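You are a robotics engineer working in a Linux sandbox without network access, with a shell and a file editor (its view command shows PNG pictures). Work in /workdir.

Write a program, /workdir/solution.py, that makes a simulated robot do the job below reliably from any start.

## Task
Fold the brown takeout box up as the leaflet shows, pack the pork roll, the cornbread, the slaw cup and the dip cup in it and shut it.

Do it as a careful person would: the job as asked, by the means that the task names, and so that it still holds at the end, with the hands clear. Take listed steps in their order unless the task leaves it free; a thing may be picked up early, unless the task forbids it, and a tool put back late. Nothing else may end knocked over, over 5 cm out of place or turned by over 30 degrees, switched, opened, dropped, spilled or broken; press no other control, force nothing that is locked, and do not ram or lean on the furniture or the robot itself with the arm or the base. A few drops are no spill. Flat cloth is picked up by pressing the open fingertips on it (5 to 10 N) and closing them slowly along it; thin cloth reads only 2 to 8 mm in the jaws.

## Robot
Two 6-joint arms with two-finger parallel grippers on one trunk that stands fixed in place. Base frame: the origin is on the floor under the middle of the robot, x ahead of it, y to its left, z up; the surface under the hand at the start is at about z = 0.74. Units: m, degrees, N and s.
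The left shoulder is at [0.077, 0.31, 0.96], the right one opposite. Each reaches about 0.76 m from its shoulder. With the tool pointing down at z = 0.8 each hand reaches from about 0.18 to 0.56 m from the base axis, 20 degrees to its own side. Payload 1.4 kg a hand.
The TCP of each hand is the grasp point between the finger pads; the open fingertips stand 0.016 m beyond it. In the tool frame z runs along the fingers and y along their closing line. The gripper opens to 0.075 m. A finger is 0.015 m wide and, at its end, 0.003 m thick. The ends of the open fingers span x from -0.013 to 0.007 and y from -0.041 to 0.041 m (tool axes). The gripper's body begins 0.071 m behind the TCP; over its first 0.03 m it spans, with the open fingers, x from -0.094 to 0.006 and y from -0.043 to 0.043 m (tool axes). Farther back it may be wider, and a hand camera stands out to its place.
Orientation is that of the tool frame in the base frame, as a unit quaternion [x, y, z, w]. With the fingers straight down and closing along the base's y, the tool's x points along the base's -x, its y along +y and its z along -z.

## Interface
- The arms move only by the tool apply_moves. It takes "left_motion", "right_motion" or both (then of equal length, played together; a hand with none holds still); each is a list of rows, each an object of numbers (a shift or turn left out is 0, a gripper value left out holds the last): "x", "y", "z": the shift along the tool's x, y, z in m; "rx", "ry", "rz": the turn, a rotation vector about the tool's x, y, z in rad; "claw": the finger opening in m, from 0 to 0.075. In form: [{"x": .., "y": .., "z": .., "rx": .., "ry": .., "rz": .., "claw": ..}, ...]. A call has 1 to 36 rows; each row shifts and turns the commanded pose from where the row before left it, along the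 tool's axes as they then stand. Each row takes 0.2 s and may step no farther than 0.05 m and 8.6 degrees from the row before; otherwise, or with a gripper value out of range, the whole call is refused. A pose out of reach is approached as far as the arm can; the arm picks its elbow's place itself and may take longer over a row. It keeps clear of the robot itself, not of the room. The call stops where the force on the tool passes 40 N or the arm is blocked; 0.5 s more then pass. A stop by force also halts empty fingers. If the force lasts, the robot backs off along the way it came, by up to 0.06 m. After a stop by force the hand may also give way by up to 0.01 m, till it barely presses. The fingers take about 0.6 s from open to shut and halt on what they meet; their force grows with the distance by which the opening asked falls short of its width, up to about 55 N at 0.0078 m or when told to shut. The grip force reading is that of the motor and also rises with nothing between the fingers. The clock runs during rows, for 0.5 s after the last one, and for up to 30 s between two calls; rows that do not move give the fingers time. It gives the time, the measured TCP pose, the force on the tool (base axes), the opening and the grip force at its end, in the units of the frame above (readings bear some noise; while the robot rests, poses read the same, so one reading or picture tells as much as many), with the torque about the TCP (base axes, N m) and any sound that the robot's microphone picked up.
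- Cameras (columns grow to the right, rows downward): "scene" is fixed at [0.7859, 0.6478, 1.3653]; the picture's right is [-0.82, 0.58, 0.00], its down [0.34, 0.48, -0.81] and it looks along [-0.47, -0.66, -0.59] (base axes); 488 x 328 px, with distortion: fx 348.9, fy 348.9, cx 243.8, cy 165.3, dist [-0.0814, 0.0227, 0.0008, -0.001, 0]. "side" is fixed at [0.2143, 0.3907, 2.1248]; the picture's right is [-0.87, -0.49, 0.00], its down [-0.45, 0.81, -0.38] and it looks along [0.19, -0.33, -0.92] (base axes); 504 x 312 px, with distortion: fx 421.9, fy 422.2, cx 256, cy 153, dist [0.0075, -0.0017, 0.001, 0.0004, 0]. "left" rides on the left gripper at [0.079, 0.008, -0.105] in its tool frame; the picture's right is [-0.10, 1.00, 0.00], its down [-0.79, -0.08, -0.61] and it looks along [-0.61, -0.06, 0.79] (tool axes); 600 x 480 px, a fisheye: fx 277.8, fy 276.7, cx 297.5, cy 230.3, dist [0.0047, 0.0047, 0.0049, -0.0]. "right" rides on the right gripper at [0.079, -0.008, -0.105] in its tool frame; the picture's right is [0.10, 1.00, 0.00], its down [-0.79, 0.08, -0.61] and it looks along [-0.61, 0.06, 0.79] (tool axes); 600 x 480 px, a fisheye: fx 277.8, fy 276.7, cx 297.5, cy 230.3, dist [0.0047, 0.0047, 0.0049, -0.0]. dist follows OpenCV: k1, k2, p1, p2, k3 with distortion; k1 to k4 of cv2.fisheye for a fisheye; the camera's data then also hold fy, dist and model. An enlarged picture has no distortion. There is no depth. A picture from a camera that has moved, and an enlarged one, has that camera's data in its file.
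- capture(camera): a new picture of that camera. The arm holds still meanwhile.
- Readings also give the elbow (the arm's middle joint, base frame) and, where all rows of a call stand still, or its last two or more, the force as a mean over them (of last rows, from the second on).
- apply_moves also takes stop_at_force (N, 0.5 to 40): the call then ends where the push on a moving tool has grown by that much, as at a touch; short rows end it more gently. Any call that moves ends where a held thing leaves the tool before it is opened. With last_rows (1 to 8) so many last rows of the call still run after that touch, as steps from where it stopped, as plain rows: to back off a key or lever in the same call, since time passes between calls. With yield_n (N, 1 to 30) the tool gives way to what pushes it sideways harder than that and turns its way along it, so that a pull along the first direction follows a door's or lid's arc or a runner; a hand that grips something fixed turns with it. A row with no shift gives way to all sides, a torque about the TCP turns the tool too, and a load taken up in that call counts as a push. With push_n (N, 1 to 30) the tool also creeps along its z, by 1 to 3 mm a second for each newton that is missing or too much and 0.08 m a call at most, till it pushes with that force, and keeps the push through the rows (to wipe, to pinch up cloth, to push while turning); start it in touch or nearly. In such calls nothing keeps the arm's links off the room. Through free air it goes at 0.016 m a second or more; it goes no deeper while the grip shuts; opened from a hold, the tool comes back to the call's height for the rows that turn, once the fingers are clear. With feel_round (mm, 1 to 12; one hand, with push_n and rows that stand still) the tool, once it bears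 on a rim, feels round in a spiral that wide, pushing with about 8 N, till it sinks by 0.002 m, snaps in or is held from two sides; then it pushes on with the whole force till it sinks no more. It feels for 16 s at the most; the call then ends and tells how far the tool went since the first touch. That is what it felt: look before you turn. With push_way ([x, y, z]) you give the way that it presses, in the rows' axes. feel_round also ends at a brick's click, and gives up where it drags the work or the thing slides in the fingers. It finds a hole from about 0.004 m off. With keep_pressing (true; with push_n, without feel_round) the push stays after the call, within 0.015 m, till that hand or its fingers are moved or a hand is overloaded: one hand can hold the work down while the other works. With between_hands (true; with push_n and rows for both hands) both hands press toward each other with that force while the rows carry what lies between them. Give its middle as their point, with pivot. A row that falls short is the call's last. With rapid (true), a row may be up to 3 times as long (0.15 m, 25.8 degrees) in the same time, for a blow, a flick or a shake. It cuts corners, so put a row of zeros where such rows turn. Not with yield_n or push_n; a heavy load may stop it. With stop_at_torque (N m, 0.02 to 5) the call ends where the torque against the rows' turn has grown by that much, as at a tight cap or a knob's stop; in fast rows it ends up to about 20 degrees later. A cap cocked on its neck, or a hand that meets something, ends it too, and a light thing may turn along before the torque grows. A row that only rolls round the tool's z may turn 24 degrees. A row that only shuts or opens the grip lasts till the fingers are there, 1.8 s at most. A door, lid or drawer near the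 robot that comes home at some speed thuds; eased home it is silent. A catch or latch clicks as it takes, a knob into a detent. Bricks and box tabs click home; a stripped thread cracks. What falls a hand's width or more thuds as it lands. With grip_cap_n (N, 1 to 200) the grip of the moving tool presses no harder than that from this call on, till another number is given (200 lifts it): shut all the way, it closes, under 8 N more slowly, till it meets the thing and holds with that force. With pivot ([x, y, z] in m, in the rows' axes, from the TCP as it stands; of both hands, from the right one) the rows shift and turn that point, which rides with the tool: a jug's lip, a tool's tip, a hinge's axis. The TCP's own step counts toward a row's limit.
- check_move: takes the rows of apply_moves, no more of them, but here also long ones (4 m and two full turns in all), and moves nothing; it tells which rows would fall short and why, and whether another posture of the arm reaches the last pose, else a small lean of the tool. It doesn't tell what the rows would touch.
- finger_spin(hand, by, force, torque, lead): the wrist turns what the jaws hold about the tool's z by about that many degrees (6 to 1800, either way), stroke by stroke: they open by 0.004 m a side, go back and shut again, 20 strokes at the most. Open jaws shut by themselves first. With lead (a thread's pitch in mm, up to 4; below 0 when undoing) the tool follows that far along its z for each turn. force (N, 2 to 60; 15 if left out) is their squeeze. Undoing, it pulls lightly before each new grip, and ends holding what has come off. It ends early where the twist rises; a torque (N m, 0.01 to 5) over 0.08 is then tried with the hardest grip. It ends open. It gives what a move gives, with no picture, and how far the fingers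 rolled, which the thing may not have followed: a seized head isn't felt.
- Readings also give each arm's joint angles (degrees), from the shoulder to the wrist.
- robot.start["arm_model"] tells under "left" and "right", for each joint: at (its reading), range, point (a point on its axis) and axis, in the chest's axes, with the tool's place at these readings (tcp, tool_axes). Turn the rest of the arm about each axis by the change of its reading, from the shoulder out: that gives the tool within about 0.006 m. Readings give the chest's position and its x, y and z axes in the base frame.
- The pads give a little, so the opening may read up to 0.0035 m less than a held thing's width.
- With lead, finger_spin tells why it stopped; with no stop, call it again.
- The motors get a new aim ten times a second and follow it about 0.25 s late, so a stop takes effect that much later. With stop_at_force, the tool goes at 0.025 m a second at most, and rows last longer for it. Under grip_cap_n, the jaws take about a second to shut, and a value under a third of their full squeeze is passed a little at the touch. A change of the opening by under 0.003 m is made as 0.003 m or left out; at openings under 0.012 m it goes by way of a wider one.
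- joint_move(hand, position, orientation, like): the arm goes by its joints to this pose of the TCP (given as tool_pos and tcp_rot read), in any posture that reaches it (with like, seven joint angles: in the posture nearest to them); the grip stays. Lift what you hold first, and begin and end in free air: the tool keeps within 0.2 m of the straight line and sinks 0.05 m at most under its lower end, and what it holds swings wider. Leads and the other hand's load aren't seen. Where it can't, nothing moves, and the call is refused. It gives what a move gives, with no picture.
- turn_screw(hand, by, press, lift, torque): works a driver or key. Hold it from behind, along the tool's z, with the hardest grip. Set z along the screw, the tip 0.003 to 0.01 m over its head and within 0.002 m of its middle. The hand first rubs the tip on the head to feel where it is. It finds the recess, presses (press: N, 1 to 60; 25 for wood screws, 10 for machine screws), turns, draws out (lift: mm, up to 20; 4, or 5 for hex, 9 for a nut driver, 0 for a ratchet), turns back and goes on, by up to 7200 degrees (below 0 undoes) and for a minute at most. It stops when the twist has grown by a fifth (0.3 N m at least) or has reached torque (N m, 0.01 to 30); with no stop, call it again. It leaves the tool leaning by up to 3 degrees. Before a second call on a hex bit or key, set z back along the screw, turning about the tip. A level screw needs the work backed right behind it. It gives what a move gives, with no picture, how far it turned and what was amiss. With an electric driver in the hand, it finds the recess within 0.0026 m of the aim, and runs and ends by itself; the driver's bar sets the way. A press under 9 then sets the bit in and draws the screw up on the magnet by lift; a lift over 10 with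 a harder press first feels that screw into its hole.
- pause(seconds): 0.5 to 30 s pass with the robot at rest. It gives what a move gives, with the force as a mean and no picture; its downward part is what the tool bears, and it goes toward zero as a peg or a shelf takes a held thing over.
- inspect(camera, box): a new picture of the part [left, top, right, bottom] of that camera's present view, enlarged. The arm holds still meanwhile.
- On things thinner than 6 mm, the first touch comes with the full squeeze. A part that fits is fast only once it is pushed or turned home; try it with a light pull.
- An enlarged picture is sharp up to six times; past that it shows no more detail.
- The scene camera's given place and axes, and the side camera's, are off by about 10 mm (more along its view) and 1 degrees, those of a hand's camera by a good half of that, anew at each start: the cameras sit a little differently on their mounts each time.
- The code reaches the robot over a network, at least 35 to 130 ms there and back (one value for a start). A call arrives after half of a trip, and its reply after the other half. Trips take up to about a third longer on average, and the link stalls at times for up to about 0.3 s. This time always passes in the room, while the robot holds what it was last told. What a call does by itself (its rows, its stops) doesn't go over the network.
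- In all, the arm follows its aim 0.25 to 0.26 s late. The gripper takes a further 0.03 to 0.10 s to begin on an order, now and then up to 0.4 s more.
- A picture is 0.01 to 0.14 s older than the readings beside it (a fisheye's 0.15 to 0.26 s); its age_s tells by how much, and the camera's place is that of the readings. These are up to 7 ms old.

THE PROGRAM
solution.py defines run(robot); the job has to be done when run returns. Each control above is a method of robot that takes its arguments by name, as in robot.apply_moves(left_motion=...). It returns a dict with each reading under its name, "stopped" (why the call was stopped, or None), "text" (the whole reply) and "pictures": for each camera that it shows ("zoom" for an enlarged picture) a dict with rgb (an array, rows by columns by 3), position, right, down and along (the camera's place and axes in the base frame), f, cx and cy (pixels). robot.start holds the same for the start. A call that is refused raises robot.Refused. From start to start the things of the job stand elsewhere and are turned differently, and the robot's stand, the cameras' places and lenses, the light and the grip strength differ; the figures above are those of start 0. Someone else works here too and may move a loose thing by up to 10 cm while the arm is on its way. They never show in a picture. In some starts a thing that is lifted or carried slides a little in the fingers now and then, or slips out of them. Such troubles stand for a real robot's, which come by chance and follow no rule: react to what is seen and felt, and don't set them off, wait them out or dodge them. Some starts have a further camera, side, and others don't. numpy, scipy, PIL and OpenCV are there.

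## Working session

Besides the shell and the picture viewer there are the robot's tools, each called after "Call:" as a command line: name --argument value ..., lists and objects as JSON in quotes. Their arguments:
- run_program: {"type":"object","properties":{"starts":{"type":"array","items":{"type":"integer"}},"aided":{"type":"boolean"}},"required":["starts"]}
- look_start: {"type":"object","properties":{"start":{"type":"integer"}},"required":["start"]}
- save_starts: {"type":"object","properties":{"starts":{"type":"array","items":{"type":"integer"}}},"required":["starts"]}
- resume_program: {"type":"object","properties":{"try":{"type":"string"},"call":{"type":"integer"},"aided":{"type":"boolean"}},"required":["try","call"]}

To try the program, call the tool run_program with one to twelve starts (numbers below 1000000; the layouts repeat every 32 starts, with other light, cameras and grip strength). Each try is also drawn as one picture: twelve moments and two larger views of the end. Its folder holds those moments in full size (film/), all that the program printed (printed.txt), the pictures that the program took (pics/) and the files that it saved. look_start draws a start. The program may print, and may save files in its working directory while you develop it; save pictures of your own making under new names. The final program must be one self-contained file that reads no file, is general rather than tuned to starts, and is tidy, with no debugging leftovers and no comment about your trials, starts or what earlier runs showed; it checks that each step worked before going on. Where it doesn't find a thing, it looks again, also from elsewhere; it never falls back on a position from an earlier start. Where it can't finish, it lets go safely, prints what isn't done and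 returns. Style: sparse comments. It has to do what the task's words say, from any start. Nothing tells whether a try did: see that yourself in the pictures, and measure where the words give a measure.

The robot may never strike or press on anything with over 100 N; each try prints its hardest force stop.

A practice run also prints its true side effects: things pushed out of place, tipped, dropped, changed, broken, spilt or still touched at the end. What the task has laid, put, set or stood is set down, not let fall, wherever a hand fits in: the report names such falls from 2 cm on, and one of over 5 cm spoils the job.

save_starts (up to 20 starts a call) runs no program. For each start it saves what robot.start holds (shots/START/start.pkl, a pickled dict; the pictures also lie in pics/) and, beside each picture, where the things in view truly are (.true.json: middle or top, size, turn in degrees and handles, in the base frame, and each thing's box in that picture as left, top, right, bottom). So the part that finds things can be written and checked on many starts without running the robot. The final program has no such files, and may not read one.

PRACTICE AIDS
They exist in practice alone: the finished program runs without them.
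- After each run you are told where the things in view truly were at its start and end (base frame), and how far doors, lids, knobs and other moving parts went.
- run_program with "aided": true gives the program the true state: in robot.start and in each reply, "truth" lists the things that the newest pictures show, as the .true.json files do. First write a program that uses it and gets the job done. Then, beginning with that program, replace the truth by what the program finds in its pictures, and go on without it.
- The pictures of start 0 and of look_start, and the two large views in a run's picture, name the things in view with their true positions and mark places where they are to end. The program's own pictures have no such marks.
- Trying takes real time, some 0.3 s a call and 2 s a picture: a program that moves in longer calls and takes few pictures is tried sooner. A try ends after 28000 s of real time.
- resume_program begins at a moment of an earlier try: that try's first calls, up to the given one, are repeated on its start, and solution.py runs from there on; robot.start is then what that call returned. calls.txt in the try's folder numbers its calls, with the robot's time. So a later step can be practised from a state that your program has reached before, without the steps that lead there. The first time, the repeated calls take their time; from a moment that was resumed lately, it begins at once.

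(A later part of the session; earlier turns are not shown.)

```bash
cd /workdir && wc -l src/* && cat src/g_hands.py
```

```text
   163 src/a_core.py
   351 src/b_model.py
   347 src/c_see.py
   228 src/d_arm.py
   730 src/e_plan.py
   199 src/f_cell.py
   388 src/g_hands.py
   213 src/h_job.py
  2619 total


class Pin:
    """Shut fingers that hold the card down and meet the other hand's push."""

    def __init__(self, arm, tip, R, load):
        arm.path([Point(tip - UP * 0.002, R, rows=2), Point(tip, R, -UP * 4), Point(tip, R, -UP * load)], step=0.02)
        log('   pin', arm.name, (arm.pos - tip) * 1000)  #D
        arm.check(0.015)
        self.arm, self.load, self.anchor, self.counter = arm, load, arm.pos, ZERO

    @property
    def slid(self):
        return (self.arm.pos - self.anchor) * [1, 1, 0]

    def against(self, way):
        self.counter = capped(self.counter - self.slid * 40, 1.5)
        return [Point(*self.arm.goal, capped(self.counter - point.force * [1, 1, 0], 0.45 * self.load) - UP * self.load) for point in way]

    def lift(self):
        tip, R = self.arm.goal[0] + self.slid, self.arm.goal[1]
        self.arm.path([Point(tip, R, -UP * 3), Point(tip + UP * 0.008, R), Point(tip - R[:, 2] * 0.04, R)], step=0.02)


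def braced(arm, pin, way, **options):
    """Moves one hand while the other meets its push; tells how far the held card has slid."""
    play({arm: way} | ({pin.arm: pin.against(way)} if pin else {}), step=0.02, **options)
    if pin and norm(pin.slid) > 0.025:
        raise Failed('the card has slid away')
    return pin.slid if pin else ZERO


def pose_of(touch, R):
    return touch.tips(touch.turn @ R), touch.turn @ R


def withdraw(arm, claw=None, rows=0):
    tip, R = arm.goal
    arm.path([Point(tip, R, claw=claw, rows=rows)] * bool(rows) + [Point(tip - R[:, 2] * 0.05, R)], grip_cap_n=200)


SQUEEZE = {'pork roll': 4.5, 'cornbread': 4, 'slaw cup': 6, 'dip cup': 6}
WEIGHT = {'pork roll': 2, 'cornbread': 0.6, 'slaw cup': 0.8, 'dip cup': 0.5}


class Hands(Cell):
    """The things that the hands can do."""

    def pair_plans(self, box, name, but=()):
        sweeps, spots, load = pair_job(box, name)
        spots = [spot for spot in spots if self.table.inside(spot) > 0.02]
        arms = self.arms[::-1] if name in ('near', 'top') + FRONT_EARS else self.arms
        things = [(middle, R, half - 0.005 * (name == 'back')) for middle, R, half in self.things(but, box)]
        return plan_pair(arms, sweeps, spots, load, things), load

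    def enter(self, option, way=None):
        """Brings the hand to just before its first touch."""
        arm, first = option.arm, option.sweep.touches[0]
        tip, R = pose_of(first, option.R)
        self.travel(arm, option.entry, R, first.width, way)
        self.glance(arm)
        arm.go(tip + first.away * 0.012)
        arm.settle()
        arm.check(0.008)

    def pair(self, name):
        """Holds the card down with one hand and brings the other to the panel."""
        plans, load = self.pair_plans(self.box, name)
        for merit, option, spot, grip in [plan for plan in plans[:6] if plan.merit > 0.15]:
            arm, first = option.arm, option.sweep.touches[0]
            q = arm.other.joints(spot, grip)
            pinning = cloud(arm.other, q, [q, loaded(arm.other.name, q, -UP * load)])
            try:
                self.make_way(arm, pinning)
                ways = self.way_to(arm.other, spot - grip[:, 2] * 0.04, grip), self.way_to(arm, option.entry, first.turn @ option.R, first.width, pinning)
            except Failed:
                log('   no way')  #D
                continue
            log(' pair %.2f' % merit, name, arm.name, 'z', option.R[:, 2] @ self.box.R, 'x', option.R[:, 0] @ self.box.R, 'pin', self.box.b(spot)[:2] * 1000, grip[:, 2] @ self.box.R)  #D
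            self.travel(arm.other, None, None, way=ways[0])
            arm.other.go(spot + UP * 0.006)
            arm.other.settle()
            pin = Pin(arm.other, spot, grip, load)
            self.enter(option, ways[1])
            return arm, pin, option
        raise Failed(f'the hands can\'t get at the {name} panel together')

    def part(self, arm, pin):
        self.watch([arm])
        pin.lift()

    def stroke(self, arm, pin, R, touches):
        """Follows the touches, and pushes harder where the panel lags; tells the poses that it went through."""
        poses, first = [pose_of(touch, R) for touch in touches], touches[0]
        slid = drift = found = ZERO
        if first.thrust:
            tip, axes = poses[0]
            slid = braced(arm, pin, [Point(tip - first.away * 0.004, axes, rows=3), Point(tip, axes, -first.away * first.thrust, rows=3)])
            found = first.away * np.clip((arm.pos - slid - tip) @ first.away, -0.008, 0.008)
            say(arm, first, tip + slid, slid)  #D
        extra = 0.0
        for (tip, axes), touch in zip(poses[1:], touches[1:]):
            for _ in range(4 if touch.thrust > 1 or touch is touches[-1] or touch.name.endswith(('wing', 'flap')) else 1):
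                slid = braced(arm, pin, [Point(tip + slid + found + drift, axes, touch.force - touch.away * extra, claw=touch.width, rows=2)], grip_cap_n=30)
                say(arm, touch, tip + slid + found, slid)  #D
                error = tip + slid + found - arm.pos
                lag = -error @ touch.away
                drift, extra = np.clip(drift + 0.7 * error, -0.025, 0.025), np.clip(extra + 200 * lag, 0, 6)
                if lag > (0.015 if touch.name in ('lid',) + EARS else 0.03):
                    raise Failed(f'the {touch.name} panel is stuck')
                if lag < 0.0025:
                    break
        return [Point(tip + slid + found, axes) for tip, axes in poses]

    def crease(self, arm, pin, touch, R):
        """Bears on a folded wall till it has sunk far enough to stay upright afterwards."""
        hinge, M = self.box.bent({touch.name: 0}).hinge(touch.name)

        def polar():
            out, along, up = (arm.pos - hinge) @ M
            return 0.044 - np.hypot(out, up), np.degrees(np.arctan2(up, out)), along

        along, sunk, pull, first = polar()[2], 0.0, 0.0, None
        for step in range(11):
            short, _, now = polar()
            pull += 80 * short
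            axes = M @ ry(-137 - sunk)
            force = axes[:, 2] * norm(touch.force) * min(1, 0.35 * (step + 1))
            force = force * arm.bearable(arm.pos, R, force) + axes[:, 0] * np.clip(pull + 200 * short, -4, 5)
            braced(arm, pin, [Point(arm.pos + M[:, 1] * (along - now), R, force, rows=3)])
            first = first or polar()[1]
            sunk = max(0, polar()[1] - first)
            log('   crease short %.1f a %.1f sunk %.1f' % (polar()[0] * 1000, polar()[1], sunk), force @ axes, tstr(touch.name))  #D
            if sunk > 15.5:
                break

    def fold(self, name):
        arm, pin, option = self.pair(name)
        touches = [touch for touch in option.sweep.touches if norm(touch.force) < 8]
        way = self.stroke(arm, pin, option.R, touches)
        if len(touches) < len(option.sweep.touches):
            self.crease(arm, pin, option.sweep.touches[-1], option.R)
        else:
            self.robot.pause(seconds=2)
        log('   held', tstr())  #D
        braced(arm, pin, [point for point, touch in zip(way, touches) if touch.box.angles[name] > STEPS[name].rest - 28][::-1])
        turned = outcome(name, self.box)
        self.box.angles.update(turned)
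        tip, R = arm.goal
        braced(arm, pin, [Point(tip - R[:, 2] * 0.05, R)])
        self.part(arm, pin)
        self.look(list(turned))

    def lock_front(self):
        """Rolls the inner wall over, squeezes it against the front wall and pushes its tabs into their slots."""
        arm, pin, option = self.pair('top')
        sweep, R, before = option.sweep, option.R, arm.clicks
        tip = self.stroke(arm, pin, R, sweep.touches)[-1].tip + sweep.clamp.tips(R) - sweep.touches[-1].tips(R)
        for width in (0.027, 0.021, 0.015, 0.009, 0.0):
            braced(arm, pin, [Point(tip, R, -UP * 2, claw=width, rows=3)], grip_cap_n=40)
            log('   clamp', arm.width * 1000, arm.squeeze, (arm.pos - tip) @ self.box.R * 1000, tstr())  #D
        tip = arm.pos
        for force, cap in ((8, 30), (14, 40), (18, 15), (18, 8)) if 0.005 < arm.width < 0.016 else ():
            arm.path([Point(tip, R, -UP * force * arm.bearable(tip, R, -UP * force), claw=0, rows=8)], grip_cap_n=cap)
            log('   push', force, cap, '%.2f' % arm.bearable(tip, R, -UP * force), arm.width * 1000, arm.squeeze, (arm.pos - tip) @ self.box.R * 1000, arm.clicks, tstr())  #D
        self.box.angles.update(LOCKED)
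        tip = np.r_[tip[:2], arm.pos[2]]
        arm.path([Point(tip, R, -UP * 2, rows=2), Point(tip, R, claw=0.045, rows=5), Point(tip + UP * 0.07, R)], grip_cap_n=200)
        self.part(arm, pin)
        self.look(['front'])
        return arm.clicks - before

    def land(self, arm, bite, roll, share):
        high = bite.point(roll, WIDE, 0.02 + bite.length * sind(bite.box.angles[bite.name]))
        self.clear_for(arm, bite.moments())
        self.travel(arm, *high[:2], WIDE)
        self.glance(arm)
        arm.path([bite.point(roll, WIDE, 0.007)])
        arm.settle()
        arm.path([bite.point(roll, WIDE, -0.001, rows=2), bite.point(roll, WIDE, 0, 9, 0, share, rows=2)])
        arm.check(0.012)

    def let_go(self, arm, bite, roll):
        bite.foot = bite.foot + 0.7 * bite.slip(arm, roll)
        way = bite.point(roll, arm.width, 0, 8), bite.point(roll, WIDE, 0, 5, claw=WIDE, rows=3), bite.point(roll * 0.7, WIDE, 0.008), bite.point(0, WIDE, 0.07)
        arm.path(way, grip_cap_n=200)

    def nip(self, arm, bite, level):
        """Takes the panel between its edge and the crease and rolls it up; tells how far the inner finger slid toward the crease."""
        angle, top = bite.box.angles[bite.name], bite.top
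        roll, share = (level, 0.4) if angle < 7 else (min(2, level + angle / 8), 0)
        self.land(arm, bite, roll, share)
        st('press', bite, arm)  #D
        width = bite.length * cosd(angle) + 0.005
        bite.foot = bite.foot + bite.M[:, 0] * (bite.behind - 0.005)
        arm.path([bite.point(roll, width, 0, 9, 0, share, claw=width, rows=4)], grip_cap_n=200)
        st('close', bite, arm)  #D
        slip = bite.slip(arm, roll)
        bite.foot = bite.foot + 0.7 * slip
        way = [bite.point(roll, width, 0, 18, 1, share, rows=2), bite.point(roll + 0.5, width, 0, 18, 1, claw=width - 0.0035, rows=2)]
        way += [bite.point(r, width - 0.002, 0, 18 - r / 12, 1 - r / 20, 0, 0.2) for r in np.linspace(4, top, 7)]
        arm.path(way + [way[-1]._replace(rows=2)])
        st('top', bite, arm)  #D
        self.let_go(arm, bite, top)
        return slip @ bite.M[:, 0]

    def lift(self, name):
        """Nips a flat panel till it stands high enough for a finger to get under it."""
        level, arms = -2.0, self.arms
        for attempt in range(8):
            before = raised(self.box, name)
            if before >= STEPS[name].nip * min(1, 1.4 - 0.1 * attempt):
                return
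            merit, arm, bite = plan_bite(arms, self.box, name, self.things())
            if merit < 0.15:
                break
            log(' nip %.2f' % merit, name, arm.name, 'level %.1f' % level, 'top', bite.top, bite.stance[:, 2], bite.stance[:, 0])  #D
            slid, arms = self.nip(arm, bite, level), [arm]
            self.box.angles[name] = max(self.box.angles[name], 10)
            self.look([name], hands=arms)
            if raised(self.box, name) < before + 1.5:
                level += 0.9 if slid > 0.004 else -0.9
        raise Failed(f'the {name} panel stays flat')

    def lift_lid(self):
        """Raises the lid by a wing, so that it stays off the table."""
        arm, pin, option = self.pair('back')
        way = [Point(*pose_of(touch, option.R), touch.box.hinge('lid')[1] @ vec(0.5, 0, 1), rows=2) for touch in option.sweep.touches]
        arm.go(way[0].tip)
        arm.grip(0, 8)
        log('   wing', arm.width * 1000, arm.squeeze)  #D
        for point in way[1:]:
            braced(arm, pin, [point])
            say(arm, option.sweep.touches[0], point.tip, pin.slid)  #D
        self.robot.pause(seconds=5)
        log('   held', tstr())  #D
        braced(arm, pin, [Point(*point[:2]) for point in way[-2:1:-1] or way[:1]])
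        withdraw(arm, 0.03, 3)
        self.box.angles.update(back=18, lid=1)
        self.part(arm, pin)
        self.look(['back'])

    def shut(self):
        merit, arm, how = plan_shut(self.arms, self.box, self.things())
        if merit < 0.15:
            raise Failed('the hands can\'t get at the lid together')
        (press, tuck, stop), other = how, arm.other
        log(' shut %.2f' % merit, arm.name, press.R[:, 2] @ self.box.R, (tuck.sweep.touches[0].turn @ tuck.R)[:, 2] @ self.box.R, stop.R[:, 2] @ self.box.R)  #D
        self.make_way(other, press.balls)
        self.enter(press)
        self.stroke(arm, None, press.R, press.sweep.touches)
        self.box.angles.update(back=90, lid=67)
        self.enter(tuck)
        first, caged, *touches = tuck.sweep.touches
        other.go(*pose_of(caged, tuck.R))
        other.settle(1)
        arm.path([Point(arm.pos + first.away * 0.015, press.R), Point(arm.pos + first.away * 0.02 - press.R[:, 2] * 0.03, press.R)])
        log('   caged', tstr())  #D
        self.box.angles.update(back=86, lid=71)
        foot = stop.sweep.touches[0]
        tip = foot.tips(stop.R) - foot.away * 0.001
        self.travel(arm, stop.entry, stop.R)
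        for point, times in (tip + foot.away * 0.011 + UP * 0.004, 2), (tip + UP * 0.003, 1):
            arm.go(point)
            arm.settle(times)
        pin, drift = Pin(arm, tip, stop.R, 8), ZERO
        for touch in touches:
            tip, R = pose_of(touch, tuck.R)
            for _ in range(4):
                slid = braced(other, pin, [Point(tip + drift, R, touch.force, claw=touch.width, rows=2)])
                say(other, touch, tip, slid)  #D
                error = tip - other.pos
                drift = np.clip(drift + 0.7 * error, -0.025, 0.025)
                if error @ touch.inward < 0.002 and abs(error @ touch.away) < 0.003:
                    break
        self.robot.pause(seconds=5)
        other.path([Point(other.pos + UP * z, R, rows=2) for z in (0.004, 0.012, 0.03, 0.06)])
        self.box.angles.update(back=89, lid=92, flap=86)
        self.part(other, pin)
        self.watch()
        self.robot.pause(seconds=8)
        self.look(['back', 'lid'])

    def drag(self, arm, spot, stance, goal):
        """Slides the flat card with the open fingers pressed on it."""
        R = self.box.R @ stance
        tip, end = (box.w(spot) + UP * lowest(R) for box in (self.box, goal))
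        self.clear_for(arm, [(point, R, -UP * DRAG) for point in (tip, (tip + end) / 2, end)])
        self.travel(arm, tip + UP * 0.05, R, WIDE)
        self.glance(arm)
        arm.go(tip + UP * 0.006)
        arm.settle()
        arm.path([Point(tip - UP * 0.002, R, rows=2), Point(tip, R, -UP * DRAG, rows=2)])
        arm.check(0.015)
        start, end, pull = arm.pos, end + capped((end - tip) * 0.15, 0.012), unit(end - tip) * DRAG * 0.4
        arm.path([Point(tip, R, pull - UP * DRAG), Point(end, R, pull - UP * DRAG)], step=0.015)
        arm.path([Point(end, R, pull - UP * DRAG + capped((end - arm.pos) * [150, 150, 0], 2), rows=2)])
        log('   left', (end - arm.pos) * 1000, tstr())  #D
        self.box.set(*(self.box.c + (arm.pos - start) * 0.87)[:2], self.box.yaw)
        tip = np.r_[arm.pos[:2], tip[2]]
        arm.path([Point(tip, R, -UP * DRAG, rows=2), Point(tip, R, -UP * 2), Point(tip + UP * 0.01, R), Point(tip + UP * 0.05, R)], step=0.02)

    def haul(self, option):
        """Pulls the box along by a wall."""
        arm, touches = option.arm, option.sweep.touches
        self.make_way(arm.other, option.balls)
        self.enter(option)
        arm.go(touches[0].P)
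        arm.grip(0, 20)
        log('   wall', touches[0].name, arm.width * 1000, arm.squeeze, tstr())  #D
        if arm.width < 0.018:
            arm.path([Point(touch.P + UP * 0.001, touch.turn @ option.R) for touch in touches[1:]], step=0.02, turn=5)
            arm.settle(3)
            self.box.set(*(touches[-1].box.c + arm.pos - touches[-1].P)[:2], touches[-1].box.yaw)
            log('   left', (arm.pos - touches[-1].P) * 1000, tstr())  #D
        arm.bias, arm.goal = np.zeros(6), (arm.pos, arm.goal[1])
        withdraw(arm, 0.025, 3)

    def hover(self, name, goals):
        """Brings the open hand over the food as its camera shows it; tells how to carry it from there."""
        for _ in range(4):
            food = self.foods[name]
            merit, arm, how = plan_carry(self.arms, food, goals, self.box, self.things([name]))
            if not arm:
                break
            tip, R, goal, turn = how
            log(' carry %.2f' % merit, name, arm.name, tip * 1000, R[:, 2], goal.pose * [1000, 1000, 1], '%.0f' % turn)  #D
            self.clear_for(arm, [(at.w(tip) + UP * z, at.R @ R, ZERO) for at in stations(food, goal, turn)[::2] for z in (0, HIGH)])
            self.travel(arm, food.w(tip) + UP * 0.065, food.R @ R, food.wide)
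            arm.go(food.w(tip) + UP * 0.045)
            arm.settle()
            found = self.spot(name, [self.shot(arm.name)], food.c, 0.03)
            if not found:
                self.find_foods([name], food.c, 0.14)
                continue
            period = food.turns()[1]
            change = 0 if food.round else (found.yaw - food.yaw + period / 2) % period - period / 2
            self.foods[name] = Food(name, *found.c[:2], food.yaw + change)
            log('   seen', (found.c - food.c) * 1000, '%.1f' % change)  #D
            if norm(found.c - food.c) < 0.008 and abs(change) < 8:
                return arm, tip, R, goal, turn - change
        raise Failed(f'the hands can\'t get at the {name}')

    def set_down(self, arm, food, tip, R):
        """Lowers the held food onto that place and leaves it there."""
        end = food.w(tip)
        arm.go(end + UP * 0.006, food.R @ R, step=0.02)
        arm.settle(1)
        arm.go(end - UP * 0.003, step=0.005)
        log('   down', arm.width * 1000, (arm.pos - end) * 1000, fstr(food.name))  #D
        arm.burden = ZERO
        arm.path([Point(end, food.R @ R, claw=min(food.wide, max(food.loose, arm.width + 0.009)), rows=4)], grip_cap_n=200)
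        arm.go(end + UP * HIGH, step=0.02)

    def carry(self, name, goals):
        """Takes the food to one of the goals; tells where it was set down."""
        arm, tip, R, goal, turn = self.hover(name, goals)
        food = self.foods[name]
        stops, goal = stations(food, goal, turn), Food(name, *goal.c[:2], food.yaw + turn, goal.floor)
        way = [Point(at.w(tip) + UP * z, at.R @ R) for at, z in zip(stops, heights(arm, stops, tip, R, self.box, self.things([name])))]
        arm.go(food.w(tip) + UP * 0.03, food.R @ R)
        arm.go(food.w(tip), step=0.015)
        arm.settle(1)
        arm.check(0.008)
        arm.path([Point(*arm.goal, claw=0, rows=4)], grip_cap_n=SQUEEZE[name])
        width, arm.burden = arm.width, UP * WEIGHT[name]
        log('   shut', arm.width * 1000, arm.squeeze, (arm.pos - food.w(tip)) * 1000, fstr(name))  #D
        try:
            for leg in way[:1], way[1:]:
                if not max(0.6 * food.size[1], width - 0.008) < arm.width < food.size[1] + 0.012:
                    raise Failed(f'the {name} is not in the hand')
                arm.path(leg, slips=0)
                log('   leg', arm.width * 1000, arm.squeeze, (arm.pos - arm.goal[0]) * 1000, fstr(name))  #D
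            arm.settle()
            if arm.width < width - 0.008:
                raise Failed(f'the {name} has slipped from the hand')
        except Failed:
            arm.take_stock()
            if arm.width > 0.6 * food.size[1]:
                arm.path(way[np.argmin([apart(arm.goal, point) for point in way])::-1])
                self.set_down(arm, food, tip, R)
            self.foods[name] = stops[np.argmin([apart(arm.goal, point) for point in way])]
            raise
        if goal.floor > TABLE:
            self.glance(arm)
        self.set_down(arm, goal, tip, R)
        self.foods[name] = goal
        return arm
```

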